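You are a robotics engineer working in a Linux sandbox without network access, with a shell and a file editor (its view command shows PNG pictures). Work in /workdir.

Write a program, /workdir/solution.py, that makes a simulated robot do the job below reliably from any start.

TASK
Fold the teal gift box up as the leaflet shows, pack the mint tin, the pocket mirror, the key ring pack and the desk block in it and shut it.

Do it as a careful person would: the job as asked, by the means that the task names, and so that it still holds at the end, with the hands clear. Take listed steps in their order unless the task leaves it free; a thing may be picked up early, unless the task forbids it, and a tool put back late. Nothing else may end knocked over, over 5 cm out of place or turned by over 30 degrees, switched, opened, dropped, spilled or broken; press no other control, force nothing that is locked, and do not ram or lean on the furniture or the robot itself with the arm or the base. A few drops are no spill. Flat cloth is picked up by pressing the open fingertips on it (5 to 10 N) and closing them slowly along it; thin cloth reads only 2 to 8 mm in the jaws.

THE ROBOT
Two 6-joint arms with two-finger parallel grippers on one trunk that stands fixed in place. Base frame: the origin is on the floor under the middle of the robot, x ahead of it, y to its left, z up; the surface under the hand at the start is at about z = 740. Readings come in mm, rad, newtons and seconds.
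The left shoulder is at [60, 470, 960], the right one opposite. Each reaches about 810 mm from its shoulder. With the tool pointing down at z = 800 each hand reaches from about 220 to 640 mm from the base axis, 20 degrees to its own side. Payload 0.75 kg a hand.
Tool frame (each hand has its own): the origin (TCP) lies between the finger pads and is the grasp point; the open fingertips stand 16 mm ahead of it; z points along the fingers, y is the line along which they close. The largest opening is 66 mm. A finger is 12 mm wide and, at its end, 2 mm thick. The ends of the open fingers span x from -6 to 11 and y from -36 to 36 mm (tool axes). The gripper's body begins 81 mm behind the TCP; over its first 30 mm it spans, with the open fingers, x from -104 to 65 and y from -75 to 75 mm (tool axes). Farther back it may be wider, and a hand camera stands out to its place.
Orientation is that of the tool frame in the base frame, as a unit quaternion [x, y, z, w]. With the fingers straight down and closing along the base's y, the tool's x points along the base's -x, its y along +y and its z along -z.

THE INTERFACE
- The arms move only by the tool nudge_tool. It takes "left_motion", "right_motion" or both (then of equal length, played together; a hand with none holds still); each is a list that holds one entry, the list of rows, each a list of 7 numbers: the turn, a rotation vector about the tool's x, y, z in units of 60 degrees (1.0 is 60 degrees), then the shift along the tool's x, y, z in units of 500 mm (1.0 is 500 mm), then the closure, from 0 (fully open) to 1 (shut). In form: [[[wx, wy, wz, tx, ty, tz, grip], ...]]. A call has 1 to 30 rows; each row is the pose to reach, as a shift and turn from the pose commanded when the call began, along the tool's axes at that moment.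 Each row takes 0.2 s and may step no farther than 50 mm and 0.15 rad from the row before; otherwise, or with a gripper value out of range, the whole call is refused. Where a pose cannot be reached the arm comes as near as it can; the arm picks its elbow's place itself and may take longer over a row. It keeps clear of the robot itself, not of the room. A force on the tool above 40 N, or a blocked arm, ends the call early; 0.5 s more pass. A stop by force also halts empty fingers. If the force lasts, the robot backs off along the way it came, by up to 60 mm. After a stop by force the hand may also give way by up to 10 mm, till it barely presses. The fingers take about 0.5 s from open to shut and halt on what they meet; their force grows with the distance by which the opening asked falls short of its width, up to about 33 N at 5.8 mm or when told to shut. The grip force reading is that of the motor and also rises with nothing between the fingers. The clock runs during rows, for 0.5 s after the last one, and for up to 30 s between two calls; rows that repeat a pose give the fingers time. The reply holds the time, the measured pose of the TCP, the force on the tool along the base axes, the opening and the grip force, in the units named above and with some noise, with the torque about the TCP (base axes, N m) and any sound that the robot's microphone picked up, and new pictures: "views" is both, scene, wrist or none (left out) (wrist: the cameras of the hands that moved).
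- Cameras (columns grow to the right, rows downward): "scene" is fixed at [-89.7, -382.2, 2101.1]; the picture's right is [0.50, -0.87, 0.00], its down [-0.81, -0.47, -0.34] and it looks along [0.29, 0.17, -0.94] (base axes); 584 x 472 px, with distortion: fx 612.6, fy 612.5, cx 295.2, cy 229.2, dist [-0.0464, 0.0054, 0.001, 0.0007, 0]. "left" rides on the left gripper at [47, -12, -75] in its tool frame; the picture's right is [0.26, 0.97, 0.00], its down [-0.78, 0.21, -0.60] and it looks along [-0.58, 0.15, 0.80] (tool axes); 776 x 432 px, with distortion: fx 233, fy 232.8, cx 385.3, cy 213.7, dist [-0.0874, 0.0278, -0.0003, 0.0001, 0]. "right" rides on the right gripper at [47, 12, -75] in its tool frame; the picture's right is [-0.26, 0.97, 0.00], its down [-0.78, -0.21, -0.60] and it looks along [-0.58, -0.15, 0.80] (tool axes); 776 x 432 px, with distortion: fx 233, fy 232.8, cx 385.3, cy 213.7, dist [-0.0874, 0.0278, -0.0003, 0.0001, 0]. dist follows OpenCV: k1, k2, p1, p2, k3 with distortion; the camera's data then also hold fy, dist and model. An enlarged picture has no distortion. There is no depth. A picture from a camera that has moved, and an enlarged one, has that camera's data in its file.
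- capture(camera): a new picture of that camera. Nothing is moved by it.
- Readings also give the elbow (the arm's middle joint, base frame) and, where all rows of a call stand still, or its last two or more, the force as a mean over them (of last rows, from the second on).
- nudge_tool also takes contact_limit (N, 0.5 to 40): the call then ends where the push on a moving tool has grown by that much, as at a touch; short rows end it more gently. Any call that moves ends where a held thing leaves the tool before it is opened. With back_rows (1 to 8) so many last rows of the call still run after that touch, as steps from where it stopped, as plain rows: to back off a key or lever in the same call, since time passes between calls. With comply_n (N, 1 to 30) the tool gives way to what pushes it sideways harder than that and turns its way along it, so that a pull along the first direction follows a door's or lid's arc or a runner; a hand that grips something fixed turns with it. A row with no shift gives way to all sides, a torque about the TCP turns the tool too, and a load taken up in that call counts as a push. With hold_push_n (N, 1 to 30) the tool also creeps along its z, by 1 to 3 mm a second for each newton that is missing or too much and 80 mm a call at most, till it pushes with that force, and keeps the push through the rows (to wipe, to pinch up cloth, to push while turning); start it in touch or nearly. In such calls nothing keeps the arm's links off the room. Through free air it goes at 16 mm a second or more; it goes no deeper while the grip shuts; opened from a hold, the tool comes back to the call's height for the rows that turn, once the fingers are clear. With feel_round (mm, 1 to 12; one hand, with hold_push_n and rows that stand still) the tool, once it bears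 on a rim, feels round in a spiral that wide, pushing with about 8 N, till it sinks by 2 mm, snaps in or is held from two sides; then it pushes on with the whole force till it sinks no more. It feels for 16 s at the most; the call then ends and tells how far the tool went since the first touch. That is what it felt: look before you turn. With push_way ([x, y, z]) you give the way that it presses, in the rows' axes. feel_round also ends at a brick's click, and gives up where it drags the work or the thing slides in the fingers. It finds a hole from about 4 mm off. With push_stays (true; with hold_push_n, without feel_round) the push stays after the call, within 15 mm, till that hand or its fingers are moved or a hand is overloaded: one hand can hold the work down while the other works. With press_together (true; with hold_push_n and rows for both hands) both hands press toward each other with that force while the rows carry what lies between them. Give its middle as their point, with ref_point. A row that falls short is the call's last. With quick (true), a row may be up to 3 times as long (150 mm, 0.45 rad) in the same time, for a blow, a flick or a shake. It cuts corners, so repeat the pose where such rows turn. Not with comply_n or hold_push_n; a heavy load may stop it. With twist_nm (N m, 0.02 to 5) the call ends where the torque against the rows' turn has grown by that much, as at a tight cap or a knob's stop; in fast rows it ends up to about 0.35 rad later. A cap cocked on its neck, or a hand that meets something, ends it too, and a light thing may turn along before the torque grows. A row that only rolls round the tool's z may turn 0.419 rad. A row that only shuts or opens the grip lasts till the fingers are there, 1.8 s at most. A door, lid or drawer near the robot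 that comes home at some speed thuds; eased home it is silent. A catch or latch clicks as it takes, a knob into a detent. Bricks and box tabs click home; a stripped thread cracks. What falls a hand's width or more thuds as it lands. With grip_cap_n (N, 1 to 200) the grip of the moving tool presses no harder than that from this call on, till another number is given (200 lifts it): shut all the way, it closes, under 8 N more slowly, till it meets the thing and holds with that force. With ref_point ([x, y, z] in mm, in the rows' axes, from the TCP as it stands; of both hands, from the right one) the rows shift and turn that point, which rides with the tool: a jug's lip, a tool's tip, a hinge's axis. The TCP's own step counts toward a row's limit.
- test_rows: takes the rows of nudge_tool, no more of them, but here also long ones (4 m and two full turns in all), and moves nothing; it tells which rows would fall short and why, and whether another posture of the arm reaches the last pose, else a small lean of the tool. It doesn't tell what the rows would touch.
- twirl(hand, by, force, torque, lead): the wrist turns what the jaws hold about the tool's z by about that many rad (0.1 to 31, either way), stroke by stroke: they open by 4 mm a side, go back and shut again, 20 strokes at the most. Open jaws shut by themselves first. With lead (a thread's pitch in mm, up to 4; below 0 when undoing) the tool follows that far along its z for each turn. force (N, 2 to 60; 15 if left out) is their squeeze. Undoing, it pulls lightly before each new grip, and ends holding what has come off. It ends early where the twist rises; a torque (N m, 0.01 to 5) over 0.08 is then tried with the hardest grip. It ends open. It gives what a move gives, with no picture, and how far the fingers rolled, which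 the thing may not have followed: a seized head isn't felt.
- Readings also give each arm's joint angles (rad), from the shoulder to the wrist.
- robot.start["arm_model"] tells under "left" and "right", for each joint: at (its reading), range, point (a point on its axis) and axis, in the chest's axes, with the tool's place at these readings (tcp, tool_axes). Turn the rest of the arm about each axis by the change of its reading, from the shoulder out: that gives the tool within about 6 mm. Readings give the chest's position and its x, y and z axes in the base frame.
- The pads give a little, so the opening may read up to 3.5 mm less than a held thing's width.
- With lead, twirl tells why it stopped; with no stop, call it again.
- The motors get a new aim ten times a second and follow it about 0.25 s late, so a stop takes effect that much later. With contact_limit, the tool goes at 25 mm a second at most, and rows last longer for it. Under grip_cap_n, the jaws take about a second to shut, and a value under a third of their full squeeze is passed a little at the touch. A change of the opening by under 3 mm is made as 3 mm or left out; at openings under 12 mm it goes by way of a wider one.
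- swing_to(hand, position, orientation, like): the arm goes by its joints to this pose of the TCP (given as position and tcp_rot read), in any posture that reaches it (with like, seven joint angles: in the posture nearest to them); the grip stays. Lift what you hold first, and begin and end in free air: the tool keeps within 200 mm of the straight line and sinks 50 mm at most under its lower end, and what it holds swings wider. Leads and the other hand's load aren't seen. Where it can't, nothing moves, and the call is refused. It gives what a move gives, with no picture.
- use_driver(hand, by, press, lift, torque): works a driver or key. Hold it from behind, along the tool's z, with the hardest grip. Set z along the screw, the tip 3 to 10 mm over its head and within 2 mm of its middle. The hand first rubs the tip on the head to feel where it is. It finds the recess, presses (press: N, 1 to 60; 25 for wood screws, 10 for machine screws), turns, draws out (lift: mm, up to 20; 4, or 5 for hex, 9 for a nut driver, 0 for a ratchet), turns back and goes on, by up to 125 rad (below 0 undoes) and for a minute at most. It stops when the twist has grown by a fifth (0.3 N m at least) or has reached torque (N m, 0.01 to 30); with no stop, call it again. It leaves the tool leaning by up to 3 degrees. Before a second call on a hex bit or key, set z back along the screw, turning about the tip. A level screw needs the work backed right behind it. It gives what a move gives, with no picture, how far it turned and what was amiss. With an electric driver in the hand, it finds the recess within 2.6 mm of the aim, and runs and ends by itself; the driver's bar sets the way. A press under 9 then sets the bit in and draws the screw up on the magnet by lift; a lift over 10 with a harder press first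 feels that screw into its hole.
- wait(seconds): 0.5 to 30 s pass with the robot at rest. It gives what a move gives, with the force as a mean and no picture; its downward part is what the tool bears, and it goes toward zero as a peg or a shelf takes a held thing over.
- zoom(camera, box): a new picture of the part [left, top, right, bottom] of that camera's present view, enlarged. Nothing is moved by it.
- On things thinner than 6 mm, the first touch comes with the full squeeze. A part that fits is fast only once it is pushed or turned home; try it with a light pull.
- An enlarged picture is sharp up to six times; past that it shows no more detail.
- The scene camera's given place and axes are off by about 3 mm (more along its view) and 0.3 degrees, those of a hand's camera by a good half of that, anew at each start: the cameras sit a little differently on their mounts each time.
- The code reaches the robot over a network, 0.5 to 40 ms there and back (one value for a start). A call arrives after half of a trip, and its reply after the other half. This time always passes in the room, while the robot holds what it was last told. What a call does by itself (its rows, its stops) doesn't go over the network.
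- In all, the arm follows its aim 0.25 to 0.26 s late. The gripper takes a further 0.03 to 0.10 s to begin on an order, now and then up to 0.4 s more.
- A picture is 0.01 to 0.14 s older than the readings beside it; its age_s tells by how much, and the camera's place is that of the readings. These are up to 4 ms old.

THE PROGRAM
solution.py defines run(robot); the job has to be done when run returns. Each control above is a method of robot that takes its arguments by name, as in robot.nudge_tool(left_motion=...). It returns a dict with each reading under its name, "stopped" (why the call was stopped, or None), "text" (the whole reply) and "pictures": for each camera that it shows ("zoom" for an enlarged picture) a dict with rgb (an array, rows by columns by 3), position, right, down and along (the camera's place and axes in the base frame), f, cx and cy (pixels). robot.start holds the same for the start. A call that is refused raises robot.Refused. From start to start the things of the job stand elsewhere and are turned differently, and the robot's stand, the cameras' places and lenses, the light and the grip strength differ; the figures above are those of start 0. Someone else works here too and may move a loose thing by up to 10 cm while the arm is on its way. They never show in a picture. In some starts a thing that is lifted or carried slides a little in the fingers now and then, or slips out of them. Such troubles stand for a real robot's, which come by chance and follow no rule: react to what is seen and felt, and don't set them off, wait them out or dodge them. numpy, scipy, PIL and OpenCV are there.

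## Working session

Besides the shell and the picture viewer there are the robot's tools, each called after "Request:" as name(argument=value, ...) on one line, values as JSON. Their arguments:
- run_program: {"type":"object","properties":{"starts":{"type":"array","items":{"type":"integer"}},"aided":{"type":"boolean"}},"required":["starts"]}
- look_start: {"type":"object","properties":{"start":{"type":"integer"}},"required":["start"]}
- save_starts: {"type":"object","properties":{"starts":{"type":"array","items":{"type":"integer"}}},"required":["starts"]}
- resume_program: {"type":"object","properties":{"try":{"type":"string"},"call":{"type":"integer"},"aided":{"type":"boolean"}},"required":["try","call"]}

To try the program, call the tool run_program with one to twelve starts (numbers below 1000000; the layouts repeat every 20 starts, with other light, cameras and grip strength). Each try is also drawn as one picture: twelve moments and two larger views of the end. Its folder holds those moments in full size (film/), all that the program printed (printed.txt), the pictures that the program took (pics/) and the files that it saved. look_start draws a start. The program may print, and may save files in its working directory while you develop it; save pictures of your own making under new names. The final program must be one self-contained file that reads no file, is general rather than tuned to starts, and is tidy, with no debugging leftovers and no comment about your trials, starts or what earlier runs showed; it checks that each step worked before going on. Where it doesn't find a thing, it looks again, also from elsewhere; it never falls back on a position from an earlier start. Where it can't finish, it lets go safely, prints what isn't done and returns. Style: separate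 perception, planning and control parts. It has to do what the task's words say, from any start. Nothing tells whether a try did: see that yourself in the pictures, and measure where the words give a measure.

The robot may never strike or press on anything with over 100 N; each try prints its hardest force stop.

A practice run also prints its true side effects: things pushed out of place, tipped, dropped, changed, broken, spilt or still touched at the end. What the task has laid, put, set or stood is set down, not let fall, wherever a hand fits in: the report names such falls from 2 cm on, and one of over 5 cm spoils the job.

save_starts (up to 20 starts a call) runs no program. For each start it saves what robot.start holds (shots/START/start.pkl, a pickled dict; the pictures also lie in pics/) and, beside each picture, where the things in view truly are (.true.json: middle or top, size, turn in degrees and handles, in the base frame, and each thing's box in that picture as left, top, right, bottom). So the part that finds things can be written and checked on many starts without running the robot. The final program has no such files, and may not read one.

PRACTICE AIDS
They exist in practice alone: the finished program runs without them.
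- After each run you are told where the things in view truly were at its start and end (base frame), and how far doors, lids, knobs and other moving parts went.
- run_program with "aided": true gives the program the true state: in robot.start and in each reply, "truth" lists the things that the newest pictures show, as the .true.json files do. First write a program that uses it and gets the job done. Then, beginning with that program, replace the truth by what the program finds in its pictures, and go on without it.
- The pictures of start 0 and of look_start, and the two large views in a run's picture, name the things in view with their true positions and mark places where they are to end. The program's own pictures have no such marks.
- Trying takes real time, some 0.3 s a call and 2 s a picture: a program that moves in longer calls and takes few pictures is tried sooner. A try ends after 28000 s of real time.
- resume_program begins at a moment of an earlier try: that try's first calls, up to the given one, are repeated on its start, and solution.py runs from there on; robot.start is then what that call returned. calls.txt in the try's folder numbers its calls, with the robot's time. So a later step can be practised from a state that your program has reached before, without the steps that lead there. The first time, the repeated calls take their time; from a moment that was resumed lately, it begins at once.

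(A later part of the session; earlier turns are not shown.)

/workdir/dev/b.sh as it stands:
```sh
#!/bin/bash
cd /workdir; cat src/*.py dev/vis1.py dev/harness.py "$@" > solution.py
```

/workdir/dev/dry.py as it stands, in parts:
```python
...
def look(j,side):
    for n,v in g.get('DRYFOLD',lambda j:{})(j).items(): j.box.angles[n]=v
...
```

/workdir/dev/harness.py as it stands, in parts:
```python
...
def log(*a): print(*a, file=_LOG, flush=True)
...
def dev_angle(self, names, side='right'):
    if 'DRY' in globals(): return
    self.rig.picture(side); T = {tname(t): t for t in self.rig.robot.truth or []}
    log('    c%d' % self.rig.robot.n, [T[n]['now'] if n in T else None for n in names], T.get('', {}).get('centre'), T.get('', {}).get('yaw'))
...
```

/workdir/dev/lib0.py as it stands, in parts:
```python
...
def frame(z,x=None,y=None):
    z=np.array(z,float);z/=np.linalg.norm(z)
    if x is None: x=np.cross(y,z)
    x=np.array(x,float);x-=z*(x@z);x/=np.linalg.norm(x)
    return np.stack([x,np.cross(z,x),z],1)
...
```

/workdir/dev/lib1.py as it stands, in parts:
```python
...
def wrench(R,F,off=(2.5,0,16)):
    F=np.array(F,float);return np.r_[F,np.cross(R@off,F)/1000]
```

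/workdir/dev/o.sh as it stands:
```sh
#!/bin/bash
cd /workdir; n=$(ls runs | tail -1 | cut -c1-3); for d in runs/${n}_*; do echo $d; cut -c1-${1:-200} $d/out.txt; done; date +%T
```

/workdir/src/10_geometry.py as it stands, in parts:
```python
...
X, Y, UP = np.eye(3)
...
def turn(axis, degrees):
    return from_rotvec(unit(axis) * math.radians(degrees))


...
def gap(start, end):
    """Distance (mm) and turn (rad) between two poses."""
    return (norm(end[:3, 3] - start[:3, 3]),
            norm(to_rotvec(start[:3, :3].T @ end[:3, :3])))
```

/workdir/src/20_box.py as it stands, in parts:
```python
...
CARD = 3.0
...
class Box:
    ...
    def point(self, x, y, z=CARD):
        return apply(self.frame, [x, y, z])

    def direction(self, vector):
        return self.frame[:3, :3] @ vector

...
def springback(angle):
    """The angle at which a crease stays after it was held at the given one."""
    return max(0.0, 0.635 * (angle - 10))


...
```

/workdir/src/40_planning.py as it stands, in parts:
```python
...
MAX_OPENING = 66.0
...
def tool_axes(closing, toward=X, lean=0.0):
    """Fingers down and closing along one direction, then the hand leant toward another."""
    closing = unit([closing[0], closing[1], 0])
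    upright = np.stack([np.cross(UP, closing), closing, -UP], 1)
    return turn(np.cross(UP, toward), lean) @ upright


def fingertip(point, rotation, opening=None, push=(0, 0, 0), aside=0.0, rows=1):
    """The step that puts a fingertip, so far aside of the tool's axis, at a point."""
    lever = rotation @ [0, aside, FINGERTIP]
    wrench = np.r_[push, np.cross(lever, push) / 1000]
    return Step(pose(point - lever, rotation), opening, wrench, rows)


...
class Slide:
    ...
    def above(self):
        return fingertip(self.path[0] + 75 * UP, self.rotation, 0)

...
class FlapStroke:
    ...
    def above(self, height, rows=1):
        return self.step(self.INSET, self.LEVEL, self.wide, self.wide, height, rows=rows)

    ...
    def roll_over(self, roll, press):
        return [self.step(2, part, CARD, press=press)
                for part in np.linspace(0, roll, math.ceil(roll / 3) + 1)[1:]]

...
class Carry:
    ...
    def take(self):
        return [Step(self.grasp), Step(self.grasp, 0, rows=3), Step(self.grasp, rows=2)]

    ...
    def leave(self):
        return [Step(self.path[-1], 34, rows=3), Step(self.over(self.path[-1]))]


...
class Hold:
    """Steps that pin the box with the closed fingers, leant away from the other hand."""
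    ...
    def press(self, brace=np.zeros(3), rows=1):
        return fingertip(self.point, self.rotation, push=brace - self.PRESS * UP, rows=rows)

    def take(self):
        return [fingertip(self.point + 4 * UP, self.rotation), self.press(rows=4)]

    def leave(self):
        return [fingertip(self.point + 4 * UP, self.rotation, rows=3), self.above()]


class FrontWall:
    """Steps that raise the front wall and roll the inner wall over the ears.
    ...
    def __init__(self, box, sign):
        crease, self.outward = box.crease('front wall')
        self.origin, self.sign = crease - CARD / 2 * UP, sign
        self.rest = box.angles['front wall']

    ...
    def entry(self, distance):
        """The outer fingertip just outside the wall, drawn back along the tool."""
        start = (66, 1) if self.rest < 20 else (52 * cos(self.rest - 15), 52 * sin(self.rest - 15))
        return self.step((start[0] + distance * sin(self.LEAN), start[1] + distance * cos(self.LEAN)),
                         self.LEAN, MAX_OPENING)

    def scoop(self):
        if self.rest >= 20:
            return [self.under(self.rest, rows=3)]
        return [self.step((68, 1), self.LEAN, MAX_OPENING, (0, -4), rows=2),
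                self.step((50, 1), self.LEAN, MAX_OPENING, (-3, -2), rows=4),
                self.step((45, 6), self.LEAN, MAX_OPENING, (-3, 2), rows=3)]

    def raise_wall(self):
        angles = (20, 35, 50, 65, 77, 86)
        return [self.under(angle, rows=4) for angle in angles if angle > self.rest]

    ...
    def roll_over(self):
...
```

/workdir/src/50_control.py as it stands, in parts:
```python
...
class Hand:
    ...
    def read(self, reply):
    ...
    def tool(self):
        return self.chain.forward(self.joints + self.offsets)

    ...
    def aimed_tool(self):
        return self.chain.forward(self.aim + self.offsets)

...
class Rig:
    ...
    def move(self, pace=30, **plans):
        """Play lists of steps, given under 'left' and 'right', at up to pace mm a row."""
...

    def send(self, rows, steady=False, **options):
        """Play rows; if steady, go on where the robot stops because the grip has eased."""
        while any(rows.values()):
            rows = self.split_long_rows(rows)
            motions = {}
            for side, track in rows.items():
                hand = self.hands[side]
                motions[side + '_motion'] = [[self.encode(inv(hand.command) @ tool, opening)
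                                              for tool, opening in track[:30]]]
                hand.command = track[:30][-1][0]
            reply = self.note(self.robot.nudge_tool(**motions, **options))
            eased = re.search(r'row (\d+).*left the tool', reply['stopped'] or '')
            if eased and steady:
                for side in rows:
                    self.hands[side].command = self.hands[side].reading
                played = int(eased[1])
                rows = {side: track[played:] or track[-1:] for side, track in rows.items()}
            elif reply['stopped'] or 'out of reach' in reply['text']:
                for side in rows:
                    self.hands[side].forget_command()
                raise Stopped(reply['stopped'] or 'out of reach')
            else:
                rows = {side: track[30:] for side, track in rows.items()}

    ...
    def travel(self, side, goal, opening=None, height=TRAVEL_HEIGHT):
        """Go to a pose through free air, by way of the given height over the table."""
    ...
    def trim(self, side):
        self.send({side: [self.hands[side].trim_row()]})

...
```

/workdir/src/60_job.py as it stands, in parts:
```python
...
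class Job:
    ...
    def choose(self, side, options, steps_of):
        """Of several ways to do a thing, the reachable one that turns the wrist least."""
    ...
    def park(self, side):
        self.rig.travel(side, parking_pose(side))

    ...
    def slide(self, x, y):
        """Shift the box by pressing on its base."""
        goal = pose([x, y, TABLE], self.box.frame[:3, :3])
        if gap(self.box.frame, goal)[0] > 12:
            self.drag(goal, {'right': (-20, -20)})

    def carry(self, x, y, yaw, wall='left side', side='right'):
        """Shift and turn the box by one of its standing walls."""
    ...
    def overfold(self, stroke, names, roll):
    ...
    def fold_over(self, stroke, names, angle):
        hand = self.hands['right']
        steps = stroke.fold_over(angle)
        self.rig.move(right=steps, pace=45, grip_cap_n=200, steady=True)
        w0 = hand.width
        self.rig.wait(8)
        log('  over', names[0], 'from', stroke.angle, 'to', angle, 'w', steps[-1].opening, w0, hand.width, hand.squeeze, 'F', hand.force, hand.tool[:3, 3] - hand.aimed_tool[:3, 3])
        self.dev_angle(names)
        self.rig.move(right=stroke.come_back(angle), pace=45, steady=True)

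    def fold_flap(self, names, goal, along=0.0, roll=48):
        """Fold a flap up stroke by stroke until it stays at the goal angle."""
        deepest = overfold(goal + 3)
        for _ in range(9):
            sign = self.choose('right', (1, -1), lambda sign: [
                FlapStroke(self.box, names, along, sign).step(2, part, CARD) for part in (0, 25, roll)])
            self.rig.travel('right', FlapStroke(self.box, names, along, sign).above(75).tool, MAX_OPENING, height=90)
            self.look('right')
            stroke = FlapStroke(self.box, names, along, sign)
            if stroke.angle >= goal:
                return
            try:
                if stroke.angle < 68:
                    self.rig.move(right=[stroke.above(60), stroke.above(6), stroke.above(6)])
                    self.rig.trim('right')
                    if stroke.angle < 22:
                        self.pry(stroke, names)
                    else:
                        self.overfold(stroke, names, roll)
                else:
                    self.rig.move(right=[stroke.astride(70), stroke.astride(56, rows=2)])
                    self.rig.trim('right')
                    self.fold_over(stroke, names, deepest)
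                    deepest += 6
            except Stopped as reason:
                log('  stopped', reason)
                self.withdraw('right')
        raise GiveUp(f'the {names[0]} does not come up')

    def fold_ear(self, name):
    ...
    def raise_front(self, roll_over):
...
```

```bash
cd /workdir && dev/o.sh 170
```

```text
runs/039_start10
resumed /workdir/runs/033_start10/ck_near.pkl
t224 c117 box [ 393.6 -199.2] 173.0 rs=79 ls=79 rfe=-1 lfe=-1 lbe=-1
  TEXT 121 ['stopped in row 7 (right hand): the held thing left the tool; the commanded pose is now the measured one']
  over right side from 79.4 to 153.30708661417322 w 23.80574484499441 22.2 22.5 0.1 F [-8.  -2.8 17.7] [-4.   2.5  1.3]
    c124 [138.2] [402.0, -199.0, 741.0] 172.0
t253 c128 box [ 408.9 -201.1] 171.6 rs=83 ls=79 rfe=-8 lfe=-1 rbe=-8 lbe=-1
  TEXT 132 ['stopped in row 9 (right hand): the held thing left the tool; the commanded pose is now the measured one']
  over right side from 82.7 to 159.30708661417322 w 19.453447994699516 18.9 18.9 0.1 F [-9.4 -5.1 18.5] [-1.7  1.1  1.6]
    c135 [153.8] [413.0, -199.0, 741.0] 172.0
t284 c139 box [ 418.6 -199.9] 171.5 rs=89 ls=79 rfe=-34 lfe=-1 rbe=-34 lbe=-1
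t286 c141 box [ 418.6 -199.8] 171.5 rs=89 ls=79 rfe=-34 lfe=-1 rbe=-34 lbe=-1
  TEXT 145 ['stopped in row 7 (right hand): the held thing left the tool; the commanded pose is now the measured one']
  over left side from 78.9 to 153.30708661417322 w 23.80574484499441 24.0 24.3 3.5 F [ 3.2 -1.8 16.8] [ 3.  -3.4  1.8]
    c148 [146.8] [417.0, -199.0, 741.0] 172.0
t314 c152 box [ 413.3 -199.2] 171.8 rs=89 ls=87 rfe=-34 lfe=-13 rbe=-34 lbe=-13
  TEXT 156 ['stopped in row 9 (right hand): the held thing left the tool; the commanded pose is now the measured one']
  over left side from 86.6 to 159.30708661417322 w 19.453447994699516 19.5 18.3 3.5 F [ 6.4 -0.2 16.1] [ 4.  -5.3  1.1]
    c159 [154.5] [411.0, -199.0, 741.0] 172.0
t345 c163 box [ 406.8 -198.8] 172.0 rs=89 ls=92 rfe=-34 lfe=-29 rbe=-34 lbe=-29
box [ 406.8 -198.8] 172.0 rs=89 ls=92 rfe=-34 lfe=-29 rbe=-34 lbe=-29
CKPT sides call 164 t 344.8 wall 256
t356 c170 box [ 368.4 -191.6] 180.4 rs=89 ls=91 rfe=-34 lfe=-29 rbe=-34 lbe=-29
  ear right front ear 104 w 6.6 S 0.3 F [ 0.5  1.  23.4]
    c174 [113.4, 91.8] [368.0, -190.0, 741.0] -180.0
t370 c177 box [ 367.6 -191.4] 180.2 rs=89 ls=91 rfe=64 lfe=-29 rbe=-34 lbe=-29
  ear right front ear 139 w 8.7 S 0.0 F [ 1.4  3.6 18.9]
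    c181 [139.3, 89.0] [367.0, -192.0, 741.0] -180.0
t384 c184 box [ 367.2 -192.3] 180.4 rs=87 ls=91 rfe=80 lfe=-29 rbe=-34 lbe=-29
t387 c186 box [ 367.2 -192.3] 180.4 rs=87 ls=91 rfe=80 lfe=-29 rbe=-34 lbe=-29
  ear left front ear 104 w 6.6 S 0.1 F [ 6.7  7.7 16.9]
    c190 [95.1, 91.9] [366.0, -193.0, 741.0] -179.0
t402 c193 box [ 365.6 -197.1] 180.4 rs=87 ls=92 rfe=80 lfe=54 rbe=-34 lbe=-29
  ear left front ear 139 w 6.3 S 0.1 F [-2.9  1.2 18.8]
    c197 [127.0, 91.4] [365.0, -196.0, 741.0] -179.0
t416 c200 box [ 366.7 -199.1] 180.4 rs=87 ls=90 rfe=80 lfe=72 rbe=-34 lbe=-29
t420 c202 box [ 366.6 -199. ] 180.4 rs=87 ls=90 rfe=80 lfe=72 rbe=-34 lbe=-29
  ear left back ear 104 w 6.0 S 0.1 F [-4.1 -3.5 22.2]
    c206 [96.1, 91.7] [368.0, -199.0, 741.0] -180.0
t435 c209 box [ 368.3 -197.6] 180.4 rs=87 ls=92 rfe=80 lfe=72 rbe=-34 lbe=54
  ear left back ear 139 w 6.9 S 0.1 F [-7.7 -7.8 23. ]
    c213 [121.2, 90.7] [373.0, -194.0, 741.0] 180.0
t449 c216 box [ 372.1 -193.2] 179.5 rs=87 ls=89 rfe=80 lfe=72 rbe=-34 lbe=69
  ear left back ear 139 w 7.2 S 0.0 F [-7.9 -6.2 22.5]
    c220 [125.2, 89.1] [374.0, -192.0, 741.0] 179.0
t463 c223 box [ 375.  -190.1] 179.4 rs=87 ls=89 rfe=80 lfe=72 rbe=-34 lbe=74
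t466 c225 box [ 374.9 -190.2] 179.3 rs=87 ls=89 rfe=80 lfe=72 rbe=-34 lbe=74
  ear right back ear 104 w 7.2 S 0.1 F [-5.1 -5.8 24.2]
    c229 [92.1, 89.7] [376.0, -190.0, 741.0] 180.0
t481 c232 box [ 376.1 -187.9] 179.3 rs=89 ls=89 rfe=80 lfe=72 rbe=52 lbe=73
  ear right back ear 139 w 6.3 S 0.0 F [-1.8 -4.6 19.2]
    c236 [133.0, 88.4] [378.0, -189.0, 741.0] 179.0
t495 c239 box [ 376.6 -184.9] 179.2 rs=86 ls=89 rfe=80 lfe=72 rbe=76 lbe=73
box [ 376.6 -184.9] 179.2 rs=86 ls=89 rfe=80 lfe=72 rbe=76 lbe=73
CKPT ears call 240 t 495.4 wall 595
t499 c242 box [ 376.6 -184.9] 179.3 rs=86 ls=89 rfe=80 lfe=72 rbe=76 lbe=73
  pry wall top from 0.0 span 58.0 w [60.3, 59.7, 59.1, 44.7] 44.7 S 3.8 F [ 1.5  6.3 19.8]
    c252 [2.4, 47.1] [376.0, -193.0, 742.0] 180.0
t532 c255 box [ 374.6 -196.7] 179.8 iw=24 rs=86 ls=89 rfe=79 lfe=72 rbe=75 lbe=73
  pinch wall top from 23.7 w 1.8 1.8 1.8 F [0.4 4.4 8.3] [-2.   3.2  2.7]
    c261 [26.9, 96.2] [375.0, -200.0, 742.0] -180.0
t555 c264 box [ 373.9 -203.9] 180.0 wt=11 iw=56 rs=86 ls=89 rfe=79 lfe=72 rbe=75 lbe=73
box [ 373.9 -203.9] 180.0 wt=11 iw=56 rs=86 ls=89 rfe=79 lfe=72 rbe=75 lbe=73
CKPT inner call 265 t 554.9 wall 736
t574 c273 box [ 330.4 -202.8] 180.1 wt=11 iw=56 rs=86 ls=89 rfe=79 lfe=72 rbe=75 lbe=73
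   L [ 3.4  6.2 -0.7] [ 3.4  6.2 -0.7] [-1.   9.7 -2.2] w 66.0 0.0
    c277 [10.8, 11.1, 55.7, 88.8, 86.2, 71.7, 79.2] [331.0, -203.0, 741.0] -180.0
   L [ 3.8  9.3 -7.4] [5.6 2.7 0.5] [ 0.9  4.4 -4.4] w 66.0 0.9
    c280 [25.3, 11.9, 55.7, 84.6, 86.2, 73.2, 79.2] [331.0, -203.0, 741.0] -180.0
   L [ 5.4 -1.3  4.6] [ 5.  -1.1  5. ] [ 4.6 -1.9 -4.6] w 66.0 0.0
    c283 [43.6, 11.9, 55.7, 80.3, 84.4, 76.8, 80.9] [331.0, -202.0, 741.0] -180.0
   L [ 3.5 -0.7  5.1] [ 2.1 -1.8  6.3] [-0.7  7.2 -1.3] w 66.0 0.8
    c286 [58.6, 11.9, 55.7, 79.6, 82.9, 81.5, 83.5] [331.0, -202.0, 741.0] -180.0
   L [ 0.  -4.3  8.2] [-0.2 -3.9  5.7] [0.5 2.8 2.9] w 66.0 0.5
    c289 [74.5, 11.9, 55.7, 79.6, 82.9, 85.9, 86.8] [331.0, -202.0, 741.0] -180.0
   L [-0.6 -2.8  4.5] [-0.7 -2.7  4.6] [-1.9  7.6  1.1] w 66.0 0.5
    c292 [83.8, 11.9, 55.7, 79.6, 82.9, 88.1, 88.5] [331.0, -202.0, 741.0] -180.0
   L [-0.8 -1.7  4. ] [-1.3 -1.3  1. ] [1.5 1.5 2.5] w 66.0 0.8
    c295 [90.4, 11.9, 55.7, 79.5, 82.9, 91.4, 90.8] [331.0, -202.0, 741.0] -180.0
   L [ 0.2 -0.3 -0.1] [ 0.2 -0.3 -0.1] [ 3.7 -4.  -3. ] w 66.0 0.0
    c298 [50.8, 11.9, 55.7, 79.5, 82.9, 79.0, 81.5] [332.0, -201.0, 741.0] -180.0
box [ 331.8 -201.4] 180.3 fw=51 wt=12 iw=56 rs=83 ls=80 rfe=82 lfe=79 rbe=75 lbe=73
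CKPT raise call 301 t 605.3 wall 858
t622 c309 box [ 310.2 -145.6] 180.5 fw=49 wt=12 iw=56 rs=83 ls=79 rfe=81 lfe=78 rbe=75 lbe=73
   L [-0.9  1.7 -0.3] [-0.9  1.7 -0.3] [-2.   4.3  2.1] w 66.0 0.0
    c313 [49.1, 11.9, 55.7, 79.1, 82.9, 77.9, 81.1] [310.0, -146.0, 741.0] -179.0
   L [-0.   1.4 -0.5] [-0.   1.4 -0.5] [-2.6  4.1  0.6] w 66.0 0.5
    c315 [49.3, 11.9, 55.7, 79.1, 82.9, 78.0, 81.1] [310.0, -146.0, 741.0] -179.0
   L [ 0.1 -1.   1.1] [ 0.1 -1.   1.1] [-1.6  6.3  0. ] w 66.0 0.2
    c317 [67.7, 11.9, 55.7, 79.1, 82.4, 83.9, 85.2] [310.0, -145.0, 741.0] -179.0
   L [-0.4 -2.5  2.2] [-1.2 -3.2  2.9] [1.9 1.1 2.1] w 66.0 0.7
    c320 [83.2, 11.9, 55.7, 79.1, 82.4, 87.9, 88.3] [311.0, -145.0, 741.0] -179.0
   L [-1.3 -1.7  2.5] [-1.  -2.1  2.4] [-2.6  6.5  1.3] w 66.0 0.7
    c323 [90.3, 11.9, 55.7, 79.1, 82.4, 91.2, 90.7] [311.0, -145.0, 741.0] -179.0
   L [-1.3 -1.1  1. ] [-1.3 -1.1  1. ] [ 3.1  0.3 -1.8] w 66.0 0.0
    c325 [90.8, 11.9, 55.7, 79.0, 82.3, 92.0, 92.8] [311.0, -145.0, 741.0] -179.0
   L [-0.7 -2.   3.4] [-0.  -0.6  1.2] [0.2 3.  2.1] w 52.5 0.8
    c328 [90.2, 11.9, 55.7, 79.0, 82.1, 91.2, 90.7] [311.0, -145.0, 741.0] -179.0
   L [-1.7  0.1 -1.4] [-1.7  0.1 -1.4] [-1.9  7.7  1.8] w 47.4 1.2
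    c330 [90.6, 11.9, 55.8, 79.0, 82.1, 91.8, 91.3] [311.0, -145.0, 741.0] -179.0
   L [-0.7 -0.2 -2.2] [-0.7 -0.2 -2.2] [-2.6  8.3  2.9] w 47.4 0.9
    c332 [90.9, 15.6, 68.1, 79.0, 82.0, 92.8, 94.2] [311.0, -145.0, 741.0] -179.0
   L [ 0.3  0.4 -1. ] [ 0.3  0.4 -1. ] [-4.2 11.2  9.6] w 44.7 1.0
    c334 [91.3, 17.1, 79.3, 79.5, 81.9, 94.9, 97.1] [311.0, -145.0, 741.0] -179.0
   L [0.7 0.7 1.7] [0.7 0.7 1.7] [-4.9 12.1 10.8] w 42.3 2.5
    c336 [90.9, 14.3, 93.8, 80.8, 81.9, 92.6, 93.5] [311.0, -145.0, 741.0] -179.0
   L [0.8 1.  1.4] [0.8 1.  1.4] [-0.4  1.  11.5] w 38.7 4.4
    c338 [90.6, 20.8, 102.2, 82.6, 82.6, 91.6, 91.6] [311.0, -145.0, 741.0] -179.0
   L [0.8 0.6 6.5] [ 2.   1.1 -0.8] [-0.1  1.7 12.4] w 32.7 5.4
    c342 [90.6, 27.5, 111.9, 84.8, 84.8, 91.2, 91.2] [311.0, -144.0, 741.0] -179.0
  TEXT 345 ['stopped in row 1 (left hand): the held thing left the tool; the commanded pose is now the measured one']
Traceback (most recent call last):
  File "solution.py", line 1169, in run
    f(job)
    ~^^^^^
  File "solution.py", line 1186, in <lambda>
    ('front', lambda j: (j.carry(310, -145, 180), j.raise_front(True))),
                                                  ~~~~~~~~~~~~~^^^^^^
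  File "solution.py", line 987, in raise_front
    play([step], 2)
    ~~~~^^^^^^^^^^^
  File "solution.py", line 977, in play
    self.rig.trim('left')
    ~~~~~~~~~~~~~^^^^^^^^
  File "solution.py", line 777, in trim
    self.send({side: [self.hands[side].trim_row()]})
    ~~~~~~~~~^^^^^^^^^^^^^^^^^^^^^^^^^^^^^^^^^^^^^^^
  File "solution.py", line 726, in send
    raise Stopped(reply['stopped'] or 'out of reach')
<run_path>.Stopped: stopped in row 1 (left hand): the held thing left the tool; the commanded pose is now the measured one

end wall 988
11:56:13
```

```bash
cd /workdir
python3 - <<'E'
p='src/50_control.py';s=open(p).read()
s=s.replace('''    def send(self, rows, steady=False, **options):
        """Play rows; if steady, go on where the robot stops because the grip has eased."""''','''    def send(self, rows, loaded=False, **options):
        """Play rows. Unless loaded, go on where the robot stops because the grip has eased."""''')
s=s.replace("if eased and steady:","if eased and not loaded:")
open(p,'w').write(s)
p='src/60_job.py';s=open(p).read()
s=s.replace(", steady=True","")
s=s.replace("deepest = overfold(goal + 3)","deepest = overfold(goal + 7)")
open(p,'w').write(s)
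E
cat > dev/s1.py <<'E'
def st_ears(j):
    j.carry(370, -190, 180)
    for n in ('right front ear', 'left front ear', 'left back ear', 'right back ear'): j.fold_ear(n)
STAGES = [('cal', dev_calibrate), ('slide', lambda j: j.slide(min(j.box.frame[0, 3], 335), min(j.box.frame[1, 3], -190))),
          ('far', lambda j: j.fold_flap(['left side'], 88)),
          ('near', lambda j: (j.carry(386, -200, 174), j.fold_flap(['right side'], 88, along=-65))),
          ('sides', lambda j: None),
          ('ears', st_ears),
          ('inner', lambda j: j.fold_flap(['wall top', 'inner wall'], 58, roll=34)),
          ('raise', lambda j: (j.carry(330, -205, 180), j.raise_front(False))),
          ('front', lambda j: (j.carry(310, -145, 180), j.raise_front(True))),
          ]
E
dev/b.sh dev/s1.py; python3 dev/dry.py runs/039_start10/ck_raise.pkl | tail -3
```

```text
end wall 0

dry ok
```

Request:
resume_program(try="039_start10", call=301, aided=true)

```text
start 10: the program ran to its end; ended at 668 s after 61 calls; force stops 0; side effects: none; picture: runs/040_start10/film.png
truly, at the start (base frame, mm): teal gift box middle [406.0, -191.0, 741.0], turned 162.0 degrees; mint tin middle [429.0, 176.0, 752.0], turned -10.0 degrees; teal gift box inside top [405.0, -192.0, 743.0], turned 162.0 degrees; pocket mirror middle [531.0, 258.0, 752.0], turned 7.0 degrees; key ring pack middle [451.0, 276.0, 752.0], turned -16.0 degrees; desk block middle [507.0, 157.0, 752.0], turned -17.0 degrees; teal gift box right side middle [290.0, -153.0, 741.0], turned to 0.0 degrees (shut 90.0, open 0.0); teal gift box right front ear middle [329.0, -32.0, 741.0], turned to -0.0 degrees (shut 90.0, open 0.0); teal gift box front wall middle [445.0, -70.0, 741.0], turned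 to -0.0 degrees (shut 90.0, open 0.0); teal gift box wall top middle [454.0, -43.0, 741.0], turned to -0.0 degrees (shut 90.0, open 0.0); order tray middle [480.0, 217.0, 744.0], turned -13.0 degrees; teal gift box inner wall middle [462.0, -17.0, 741.0], turned to 0.0 degrees (shut 90.0, open 0.0); teal gift box right back ear middle [251.0, -273.0, 741.0], turned to 0.0 degrees (shut 90.0, open 0.0); teal gift box back wall middle [366.0, -311.0, 741.0], turned to -0.0 degrees (shut 90.0, open 0.0); white printed t-shirt middle [536.0, 465.0, 764.0], its own corners (two of the hem, then the upper outer ends) [[529.0, 495.0, 741.0], [517.0, 473.0, 741.0], [560.0, 416.0, 741.0], [456.0, 481.0, 747.0]], the middle of its top edge [597.0, 466.0, 750.0], 23% lying open; teal gift box left side middle [521.0, -228.0, 741.0], turned to 0.0 degrees (shut 90.0, open 0.0)
truly, at the end (base frame, mm): teal gift box middle [311.0, -144.0, 741.0], turned -179.0 degrees; mint tin middle [429.0, 176.0, 752.0], turned -10.0 degrees; teal gift box inside top [311.0, -146.0, 743.0], turned -179.0 degrees; pocket mirror middle [531.0, 258.0, 752.0], turned 7.0 degrees; key ring pack middle [451.0, 276.0, 752.0], turned -16.0 degrees; desk block middle [507.0, 157.0, 752.0], turned -17.0 degrees; teal gift box right back ear middle [242.0, -250.0, 768.0], turned to 74.9 degrees (shut 90.0, open 0.0); teal gift box left back ear middle [383.0, -250.0, 768.0], turned to 72.8 degrees (shut 90.0, open 0.0); teal gift box back wall middle [313.0, -271.0, 742.0], turned to 0.0 degrees (shut 90.0, open 0.0); teal gift box right side middle [214.0, -145.0, 767.0], turned to 87.7 degrees (shut 90.0, open 0.0); teal gift box left side middle [409.0, -143.0, 767.0], turned to 87.7 degrees (shut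 90.0, open 0.0); teal gift box inner wall middle [310.0, -33.0, 799.0], turned to 72.0 degrees (shut 90.0, open 0.0); teal gift box right front ear middle [242.0, -44.0, 768.0], turned to 85.6 degrees (shut 90.0, open 0.0); teal gift box left front ear middle [378.0, -43.0, 768.0], turned to 85.6 degrees (shut 90.0, open 0.0); teal gift box front wall middle [310.0, -27.0, 761.0], turned to 52.3 degrees (shut 90.0, open 0.0); teal gift box wall top middle [310.0, -11.0, 785.0], turned to 28.9 degrees (shut 90.0, open 0.0)
truly, parts that move: teal gift box right side turns from 90 (shut) to 0 (open) degrees: 0 at the start, 0 to 153.8 on the way, 87.7 at the end; teal gift box right front ear turns from 90 (shut) to 0 (open) degrees: -0 at the start, -58.2 to 139.3 on the way, 85.6 at the end; teal gift box front wall turns from 90 (shut) to 0 (open) degrees: -0 at the start, -0.1 to 92 on the way, 52.3 at the end; teal gift box wall top turns from 90 (shut) to 0 (open) degrees: -0 at the start, -0.2 to 58.2 on the way, 28.9 at the end; teal gift box inner wall turns from 90 (shut) to 0 (open) degrees: 0 at the start, 0 to 122.5 on the way, 72 at the end; teal gift box right back ear turns from 90 (shut) to 0 (open) degrees: 0 at the start, -58.1 to 133 on the way, 74.9 at the end; teal gift box back wall turns from 90 (shut) to 0 (open) degrees: -0 at the start, -0.1 to 0.1 on the way, 0 at the end; teal gift box left side turns from 90 (shut) to 0 (open) degrees: 0 at the start, 0 to 154.5 on the way, 87.7 at the end
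```

```bash
cd /workdir && dev/o.sh 150 | tail -22
```

```text
   L [ 2.  -0.2 -0.7] [ 2.  -0.2 -0.7] [-3.   8.6  3.8] w 46.8 1.1
    c334 [91.8, 14.8, 65.6, 79.0, 81.9, 98.1, 101.8] [311.0, -144.0, 741.0] -179.0
   L [3.4 0.2 0.8] [ 3.6  0.2 -1. ] [2.1 1.3 7.9] w 44.4 2.2
    c338 [91.8, 17.4, 77.9, 79.9, 81.8, 99.2, 101.9] [311.0, -144.0, 741.0] -179.0
   L [3.5 0.4 6. ] [3.6 1.2 2.4] [-1.1 10.2 17.3] w 41.1 0.9
    c342 [91.2, 16.3, 90.5, 82.0, 82.5, 96.7, 97.7] [311.0, -144.0, 741.0] -179.0
   L [ 2.1  1.9 -6.1] [ 0.6  3.7 -7.3] [2.9 0.5 0.8] w 36.0 1.9
    c346 [89.0, 27.5, 108.8, 84.4, 84.4, 89.5, 89.5] [311.0, -144.0, 741.0] -179.0
   L [ 0.4  1.6 -0.3] [ 0.4  1.6 -0.3] [ 2.2 -1.4  4.6] w 32.7 4.1
    c348 [90.1, 26.8, 112.9, 85.0, 85.0, 90.6, 90.6] [311.0, -144.0, 741.0] -179.0
   L [0.5 1.3 4.6] [ 0.8  1.1 -0.2] [ 1.1  3.1 14.2] w 25.5 9.0
    c351 [90.3, 34.5, 119.6, 86.3, 86.3, 90.3, 90.3] [311.0, -144.0, 741.0] -179.0
   L [ 0.7  1.  -4.1] [ 0.   1.5 -2.6] [ 1.4  0.8 -0.2] w 17.1 4.6
    c355 [90.4, 45.3, 122.2, 87.3, 87.3, 89.9, 89.9] [311.0, -144.0, 741.0] -179.0
   L [-0.1  2.5 -1.9] [-0.1  2.5 -1.9] [ 4.7 -2.7  4. ] w 8.1 31.2
    c357 [90.5, 58.2, 121.1, 87.7, 87.7, 90.0, 90.0] [311.0, -144.0, 741.0] -179.0
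   L [-3.5  2.1 -0.7] [-3.5  2.1 -0.7] [ 0.7  0.6 -1.7] w 33.9 0.1
    c359 [52.3, 28.9, 72.0, 87.7, 87.7, 85.6, 85.6] [311.0, -144.0, 741.0] -179.0
box [ 311.5 -144. ] 180.6 fw=52 wt=29 iw=72 rs=88 ls=88 rfe=86 lfe=86 rbe=75 lbe=73
CKPT front call 362 t 667.5 wall 160
end wall 160
12:16:26
```

```bash
cd /workdir
cat > dev/s2.py <<'E'
def st_try(self):
    left = self.hands['left']
    sign = self.choose('left', (1, -1), lambda sign: FrontWall(self.box, sign).raise_wall())
    hold = Hold(self.box, (0, 45), self.box.direction(Y))
    self.rig.travel('right', hold.above().tool, 0, height=90)
    self.rig.move(right=hold.take())
    self.rig.travel('left', FrontWall(self.box, sign).entry(90).tool, MAX_OPENING)
    self.look('left')
    plan = FrontWall(self.box, sign)
    self.rig.move(left=[plan.entry(70), plan.entry(8), plan.entry(8)], grip_cap_n=200)
    self.rig.trim('left')
    N = ['front wall', 'wall top', 'inner wall', 'left side', 'right side']
    def play(steps, trims=0, show=True, **k):
        self.rig.move(left=steps, right=[hold.press(-0.5 * step.wrench[:3] * [1, 1, 0]) for step in steps], **k)
        for _ in range(trims):
            if gap(left.tool, left.aimed_tool)[0] > 2.5: self.rig.trim('left')
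        if show:
            log('   L', left.tool[:3, 3] - left.aimed_tool[:3, 3], left.force, 'w', left.width, left.squeeze); self.dev_angle(N, 'left')
    play(plan.scoop(), show=False)
    for step in plan.raise_wall(): play([step], 1, show=False)
    for i, step in enumerate(plan.roll_over()): play([step], 1, show=i > 5)
    play([plan.step((1.5, 24), 0, 9.4, (0, -4), 0, rows=4)] * 2, grip_cap_n=16)
    for z, f in ((20, 12), (16, 20), (12, 26)):
        play([plan.step((1.5, z), 0, 9.4, (0, -f), 0, rows=4)] * 2)
    for z, f in ((10, 28), (7, 32)):
        play([plan.step((1.5, z), 0, 9.4, (0, -f), 0, rows=4)] * 2, grip_cap_n=26)
    play([plan.step((1.5, 8), 0, 9.4, (0, 0), 0, rows=4)])
    play(plan.leave()[1:])
    self.rig.move(right=hold.leave()); self.park('left')
STAGES = [('front', None), ('try', st_try)]
E
dev/b.sh dev/s2.py; python3 dev/dry.py runs/040_start10/ck_front.pkl | tail -3
```

```text
end wall 0

dry ok
```

Request:
resume_program(try="040_start10", call=362, aided=true)

```text
start 10: the program ran to its end; ended at 727 s after 55 calls; force stops 0; side effects: none; picture: runs/041_start10/film.png
truly, at the start (base frame, mm): teal gift box middle [406.0, -191.0, 741.0], turned 162.0 degrees; mint tin middle [429.0, 176.0, 752.0], turned -10.0 degrees; teal gift box inside top [405.0, -192.0, 743.0], turned 162.0 degrees; pocket mirror middle [531.0, 258.0, 752.0], turned 7.0 degrees; key ring pack middle [451.0, 276.0, 752.0], turned -16.0 degrees; desk block middle [507.0, 157.0, 752.0], turned -17.0 degrees; teal gift box right side middle [290.0, -153.0, 741.0], turned to 0.0 degrees (shut 90.0, open 0.0); teal gift box right front ear middle [329.0, -32.0, 741.0], turned to -0.0 degrees (shut 90.0, open 0.0); teal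 gift box front wall middle [445.0, -70.0, 741.0], turned to -0.0 degrees (shut 90.0, open 0.0); teal gift box wall top middle [454.0, -43.0, 741.0], turned to -0.0 degrees (shut 90.0, open 0.0); order tray middle [480.0, 217.0, 744.0], turned -13.0 degrees; teal gift box inner wall middle [462.0, -17.0, 741.0], turned to 0.0 degrees (shut 90.0, open 0.0); teal gift box right back ear middle [251.0, -273.0, 741.0], turned to 0.0 degrees (shut 90.0, open 0.0); teal gift box back wall middle [366.0, -311.0, 741.0], turned to -0.0 degrees (shut 90.0, open 0.0); white printed t-shirt middle [536.0, 465.0, 764.0], its own corners (two of the hem, then the upper outer ends) [[529.0, 495.0, 741.0], [517.0, 473.0, 741.0], [560.0, 416.0, 741.0], [456.0, 481.0, 747.0]], the middle of its top edge [597.0, 466.0, 750.0], 23% lying open; teal gift box left side middle [521.0, -228.0, 741.0], turned to 0.0 degrees (shut 90.0, open 0.0)
truly, at the end (base frame, mm): teal gift box middle [311.0, -141.0, 742.0], turned -180.0 degrees; mint tin middle [429.0, 176.0, 752.0], turned -10.0 degrees; teal gift box inside top [311.0, -142.0, 743.0], turned -180.0 degrees; pocket mirror middle [531.0, 258.0, 752.0], turned 7.0 degrees; key ring pack middle [451.0, 276.0, 752.0], turned -16.0 degrees; desk block middle [507.0, 157.0, 752.0], turned -17.0 degrees; teal gift box left back ear middle [382.0, -247.0, 767.0], turned to 72.8 degrees (shut 90.0, open 0.0); teal gift box right back ear middle [241.0, -247.0, 767.0], turned to 74.8 degrees (shut 90.0, open 0.0); teal gift box left side middle [408.0, -140.0, 767.0], turned to 88.0 degrees (shut 90.0, open 0.0); teal gift box back wall middle [311.0, -268.0, 742.0], turned to -0.1 degrees (shut 90.0, open 0.0); teal gift box right side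 middle [213.0, -141.0, 767.0], turned to 87.9 degrees (shut 90.0, open 0.0); teal gift box inner wall middle [310.0, -31.0, 797.0], turned to 72.3 degrees (shut 90.0, open 0.0); teal gift box right front ear middle [242.0, -41.0, 768.0], turned to 85.8 degrees (shut 90.0, open 0.0); teal gift box front wall middle [310.0, -24.0, 761.0], turned to 52.4 degrees (shut 90.0, open 0.0); teal gift box wall top middle [310.0, -8.0, 785.0], turned to 34.2 degrees (shut 90.0, open 0.0); teal gift box lid middle [312.0, -389.0, 741.0], turned to 0.1 degrees (shut 90.0, open 0.0)
truly, parts that move: teal gift box right side turns from 90 (shut) to 0 (open) degrees: 0 at the start, 0 to 88 on the way, 87.9 at the end; teal gift box right front ear turns from 90 (shut) to 0 (open) degrees: -0 at the start, -0 to 103.4 on the way, 85.8 at the end; teal gift box front wall turns from 90 (shut) to 0 (open) degrees: -0 at the start, -0 to 92 on the way, 52.4 at the end; teal gift box wall top turns from 90 (shut) to 0 (open) degrees: -0 at the start, -0 to 60.6 on the way, 34.2 at the end; teal gift box inner wall turns from 90 (shut) to 0 (open) degrees: 0 at the start, 0 to 122.5 on the way, 72.3 at the end; teal gift box right back ear turns from 90 (shut) to 0 (open) degrees: 0 at the start, 0 to 74.9 on the way, 74.8 at the end; teal gift box back wall turns from 90 (shut) to 0 (open) degrees: -0 at the start, -0.2 to 0.7 on the way, -0.1 at the end; teal gift box left side turns from 90 (shut) to 0 (open) degrees: 0 at the start, 0 to 88 on the way, 88 at the end
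```

```bash
cd /workdir && dev/o.sh 150 | tail -34
```

```text
runs/041_start10
resumed /workdir/runs/040_start10/ck_front.pkl
t673 c366 box [ 312.2 -143.1] 180.7 fw=52 wt=29 iw=72 rs=88 ls=88 rfe=86 lfe=86 rbe=75 lbe=73
   L [-0.8  2.5 -5.2] [-0.8  3.5 -4.3] w 37.2 1.8
    c387 [90.5, 37.1, 95.7, 87.2, 87.1] [314.0, -141.0, 741.0] -179.0
  TEXT 388 ['stopped in row 4 (left hand): the held thing left the tool; the commanded pose is now the measured one']
   L [4.4 1.8 2.6] [-1.   5.   0.6] w 32.7 3.4
    c391 [90.5, 38.4, 99.3, 87.2, 87.1] [315.0, -141.0, 741.0] -179.0
  TEXT 393 ['stopped in row 1 (left hand): the held thing left the tool; the commanded pose is now the measured one']
   L [6.8 0.9 5.4] [-4.4 11.5  7.6] w 25.2 5.1
    c395 [90.5, 41.5, 109.2, 87.2, 87.2] [316.0, -142.0, 741.0] -180.0
   L [ 3.2 -2.7  5.4] [ 4.6 -8.   1.3] w 15.9 1.8
    c398 [90.2, 46.5, 120.7, 87.4, 87.3] [313.0, -147.0, 742.0] -179.0
   L [ 0.4 -0.6 -0.5] [ 2.9 -6.2 -5.1] w 8.1 22.3
    c400 [90.5, 58.1, 121.2, 87.7, 87.7] [311.0, -145.0, 743.0] -179.0
   L [ 0.  -0.6  0.9] [-1.5  4.   8.6] w 8.1 21.8
    c402 [90.5, 59.1, 120.3, 87.8, 87.8] [311.0, -145.0, 742.0] -179.0
   L [ 0.1 -0.8  4.8] [-2.4  5.4 14.8] w 8.1 22.3
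    c404 [90.5, 59.6, 119.9, 87.9, 87.9] [311.0, -145.0, 742.0] -179.0
   L [ 0.3 -0.9  8.7] [-1.4  1.3 23.4] w 8.1 22.0
    c406 [90.5, 60.2, 119.3, 87.9, 87.9] [311.0, -145.0, 742.0] -179.0
   L [ 0.3 -1.  10.7] [-2.4  4.5 25.5] w 8.1 25.4
    c408 [90.5, 60.4, 119.1, 87.9, 87.9] [311.0, -145.0, 742.0] -179.0
   L [ 0.4 -1.1 13.4] [-6.4 14.1 30.6] w 8.1 25.1
    c410 [90.5, 60.6, 118.9, 88.0, 88.0] [311.0, -145.0, 742.0] -179.0
   L [ 2.1 -3.9 14.4] [-2.1  6.5 -2.8] w 8.1 25.4
    c412 [90.5, 60.3, 119.2, 88.0, 88.0] [311.0, -148.0, 742.0] -180.0
   L [ 1.9 -4.   8.2] [ 0.1  0.1 -2.5] w 33.6 0.1
    c414 [52.4, 34.2, 72.3, 88.0, 87.9] [311.0, -141.0, 742.0] -180.0
box [ 310.8 -140.6] 180.3 fw=52 wt=34 iw=72 rs=88 ls=88 rfe=86 lfe=86 rbe=75 lbe=73
CKPT try call 417 t 726.9 wall 157
end wall 157
12:24:10
```

```bash
cd /workdir
python3 - <<'E'
p='src/40_planning.py';s=open(p).read()
s=s.replace("self.origin, self.sign = crease - CARD / 2 * UP, sign","self.origin, self.sign = crease - CARD / 2 * UP - 25 * box.direction(X), sign")
open(p,'w').write(s)
s=open('dev/s2.py').read()
a=s.index("    play([plan.step((1.5, 24)");b=s.index("    play(plan.leave()[1:])")
s=s[:a]+'''    play([plan.step((1.5, 22), 0, 9.4, (0, -2), 0, rows=4)] * 2, grip_cap_n=8)
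    self.rig.move(right=hold.leave())
    right = self.hands['right']
    R = tool_axes(self.box.direction(-X), self.box.direction([.4, 1, 0]), 0)
    R = turn(np.cross(UP, self.box.direction(X)), 20) @ R
    p = self.box.point(82, -97, 56)
    self.rig.travel('right', fingertip(p + 40 * UP, R).tool, 0, height=110)
    self.rig.move(right=[fingertip(p + 5 * UP, R, rows=3)] * 2); self.rig.trim('right')
    for f in (8, 16, 24, 30, 35):
        try: self.rig.move(right=[fingertip(p - f / 10 * UP, R, push=-f * UP, rows=3)] * 2)
        except Stopped as e: log(e); break
        log('   R', f, right.tool[:3, 3] - right.aimed_tool[:3, 3], right.force, 'L', left.force, left.width, left.squeeze); self.dev_angle(N, 'right')
    self.rig.move(left=[plan.step((1.5, 12), 0, 9.4, (0, -22), 0, rows=4)] * 2)
    log('   R', right.force, 'L', left.tool[:3, 3] - left.aimed_tool[:3, 3], left.force, left.width, left.squeeze); self.dev_angle(N, 'right')
    self.rig.move(right=[fingertip(p + 5 * UP, R, rows=5), fingertip(p + 50 * UP, R)])
    self.rig.move(left=[plan.step((1.5, 16), 0, 9.4, (0, 0), 0, rows=4)] + plan.leave()[1:]); self.dev_angle(N, 'left')
    self.park('right'); self.park('left')
STAGES = [('front', None), ('try', st_try)]
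'''
open('dev/s2.py','w').write(s)
E
dev/b.sh dev/s2.py; python3 dev/dry.py runs/040_start10/ck_front.pkl | tail -3
```

```text
Traceback (most recent call last):
  File "/workdir/dev/dry.py", line 22, in <module>
    g['run'](r);print(open('out.txt').read()[-300:]);print('dry ok')
    ~~~~~~~~^^^
  File "<string>", line 1169, in run
  File "<string>", line 1203, in st_try
  File "<string>", line 752, in travel
  File "<string>", line 621, in posture
Stopped: the right hand cannot reach [223. -48. 851.]
```

Request:
resume_program(try="040_start10", call=362, aided=true)

```text
start 10: the program ran to its end; ended at 709 s after 39 calls; force stops 0; side effects: gift box front is still touched; gift box inner is still touched; picture: runs/042_start10/film.png
truly, at the start (base frame, mm): teal gift box middle [406.0, -191.0, 741.0], turned 162.0 degrees; mint tin middle [429.0, 176.0, 752.0], turned -10.0 degrees; teal gift box inside top [405.0, -192.0, 743.0], turned 162.0 degrees; pocket mirror middle [531.0, 258.0, 752.0], turned 7.0 degrees; key ring pack middle [451.0, 276.0, 752.0], turned -16.0 degrees; desk block middle [507.0, 157.0, 752.0], turned -17.0 degrees; teal gift box right side middle [290.0, -153.0, 741.0], turned to 0.0 degrees (shut 90.0, open 0.0); teal gift box right front ear middle [329.0, -32.0, 741.0], turned to -0.0 degrees (shut 90.0, open 0.0); teal gift box front wall middle [445.0, -70.0, 741.0], turned to -0.0 degrees (shut 90.0, open 0.0); teal gift box wall top middle [454.0, -43.0, 741.0], turned to -0.0 degrees (shut 90.0, open 0.0); order tray middle [480.0, 217.0, 744.0], turned -13.0 degrees; teal gift box inner wall middle [462.0, -17.0, 741.0], turned to 0.0 degrees (shut 90.0, open 0.0); teal gift box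 right back ear middle [251.0, -273.0, 741.0], turned to 0.0 degrees (shut 90.0, open 0.0); teal gift box back wall middle [366.0, -311.0, 741.0], turned to -0.0 degrees (shut 90.0, open 0.0); white printed t-shirt middle [536.0, 465.0, 764.0], its own corners (two of the hem, then the upper outer ends) [[529.0, 495.0, 741.0], [517.0, 473.0, 741.0], [560.0, 416.0, 741.0], [456.0, 481.0, 747.0]], the middle of its top edge [597.0, 466.0, 750.0], 23% lying open; teal gift box left side middle [521.0, -228.0, 741.0], turned to 0.0 degrees (shut 90.0, open 0.0)
truly, at the end (base frame, mm): teal gift box middle [314.0, -146.0, 742.0], turned -179.0 degrees; mint tin middle [429.0, 176.0, 752.0], turned -10.0 degrees; teal gift box inside top [314.0, -148.0, 744.0], turned -179.0 degrees; pocket mirror middle [531.0, 258.0, 752.0], turned 7.0 degrees; key ring pack middle [451.0, 276.0, 752.0], turned -16.0 degrees; desk block middle [507.0, 157.0, 752.0], turned -17.0 degrees; teal gift box wall top middle [312.0, -48.0, 795.0], turned to 52.6 degrees (shut 90.0, open 0.0); teal gift box inner wall middle [312.0, -53.0, 773.0], turned to 121.1 degrees (shut 90.0, open 0.0); teal gift box front wall middle [312.0, -45.0, 768.0], turned to 90.4 degrees (shut 90.0, open 0.0); teal gift box left front ear middle [380.0, -47.0, 769.0], turned to 89.9 degrees (shut 90.0, open 0.0); teal gift box right front ear middle [244.0, -50.0, 769.0], turned to 89.9 degrees (shut 90.0, open 0.0); teal gift box left back ear middle [387.0, -252.0, 768.0], turned to 72.8 degrees (shut 90.0, open 0.0); teal gift box left side middle [412.0, -145.0, 768.0], turned to 87.7 degrees (shut 90.0, open 0.0); teal gift box right back ear middle [246.0, -254.0, 768.0], turned to 74.9 degrees (shut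 90.0, open 0.0); teal gift box back wall middle [317.0, -273.0, 742.0], turned to 0.2 degrees (shut 90.0, open 0.0); teal gift box right side middle [217.0, -149.0, 768.0], turned to 87.7 degrees (shut 90.0, open 0.0)
truly, parts that move: teal gift box right side turns from 90 (shut) to 0 (open) degrees: 0 at the start, 0 to 87.7 on the way, 87.7 at the end; teal gift box right front ear turns from 90 (shut) to 0 (open) degrees: -0 at the start, -0 to 90.2 on the way, 89.9 at the end; teal gift box front wall turns from 90 (shut) to 0 (open) degrees: -0 at the start, -0 to 90.5 on the way, 90.4 at the end; teal gift box wall top turns from 90 (shut) to 0 (open) degrees: -0 at the start, -0 to 52.6 on the way, 52.6 at the end; teal gift box inner wall turns from 90 (shut) to 0 (open) degrees: 0 at the start, 0 to 121.8 on the way, 121.1 at the end; teal gift box right back ear turns from 90 (shut) to 0 (open) degrees: 0 at the start, 0 to 74.9 on the way, 74.9 at the end; teal gift box back wall turns from 90 (shut) to 0 (open) degrees: -0 at the start, -0 to 0.6 on the way, 0.2 at the end; teal gift box left side turns from 90 (shut) to 0 (open) degrees: 0 at the start, 0 to 87.7 on the way, 87.7 at the end
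```

```bash
cd /workdir && dev/o.sh 150 | tail -34
```

```text
runs/042_start10
resumed /workdir/runs/040_start10/ck_front.pkl
t673 c366 box [ 312.1 -143. ] 180.7 fw=52 wt=29 iw=72 rs=88 ls=88 rfe=86 lfe=86 rbe=75 lbe=73
   L [-1.1  3.3 -5.7] [-1.6  3.5 -2.5] w 36.9 2.2
    c387 [90.3, 37.4, 96.7, 87.2, 87.1] [314.0, -141.0, 741.0] -179.0
   L [ 1.2  2.4 -0.6] [ 1.9 -2.7  2.7] w 32.7 3.8
    c390 [90.5, 38.7, 101.9, 87.2, 87.1] [314.0, -141.0, 741.0] -179.0
  TEXT 392 ['stopped in row 1 (left hand): the held thing left the tool; the commanded pose is now the measured one']
   L [ 6.9 -4.   6. ] [ 0.6 -0.1  0.1] w 24.0 2.4
    c394 [88.9, 41.7, 111.9, 87.2, 87.2] [317.0, -148.0, 743.0] 180.0
  TEXT 395 ['stopped in row 4 (left hand): the held thing left the tool; the commanded pose is now the measured one']
   L [ 3.  -5.6  7.8] [  7.  -12.1  -1.1] w 15.6 2.1
    c398 [90.2, 45.0, 121.6, 87.4, 87.3] [314.0, -150.0, 741.0] -179.0
   L [-0.  -5.5  5.6] [ 1.4 -5.2 -7.8] w 10.8 6.0
    c400 [90.5, 52.0, 121.8, 87.6, 87.6] [313.0, -149.0, 742.0] -179.0
Traceback (most recent call last):
  File "solution.py", line 1169, in run
    f(job)
    ~^^^^^
  File "solution.py", line 1203, in st_try
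    self.rig.travel('right', fingertip(p + 40 * UP, R).tool, 0, height=110)
    ~~~~~~~~~~~~~~~^^^^^^^^^^^^^^^^^^^^^^^^^^^^^^^^^^^^^^^^^^^^^^^^^^^^^^^^
  File "solution.py", line 752, in travel
    hand.posture(goal)
    ~~~~~~~~~~~~^^^^^^
  File "solution.py", line 621, in posture
    raise Stopped(f'the {self.side} hand cannot reach {goal[:3, 3].round()}')
<run_path>.Stopped: the right hand cannot reach [223. -47. 851.]

end wall 113
12:28:20
```

```bash
cd /workdir && sed -i 's/R = tool_axes(self.box.direction(-X), self/R = tool_axes(self.box.direction(X), self/' dev/s2.py; dev/b.sh dev/s2.py; python3 dev/dry.py runs/040_start10/ck_front.pkl | tail -3
```

```text
end wall 1

dry ok
```

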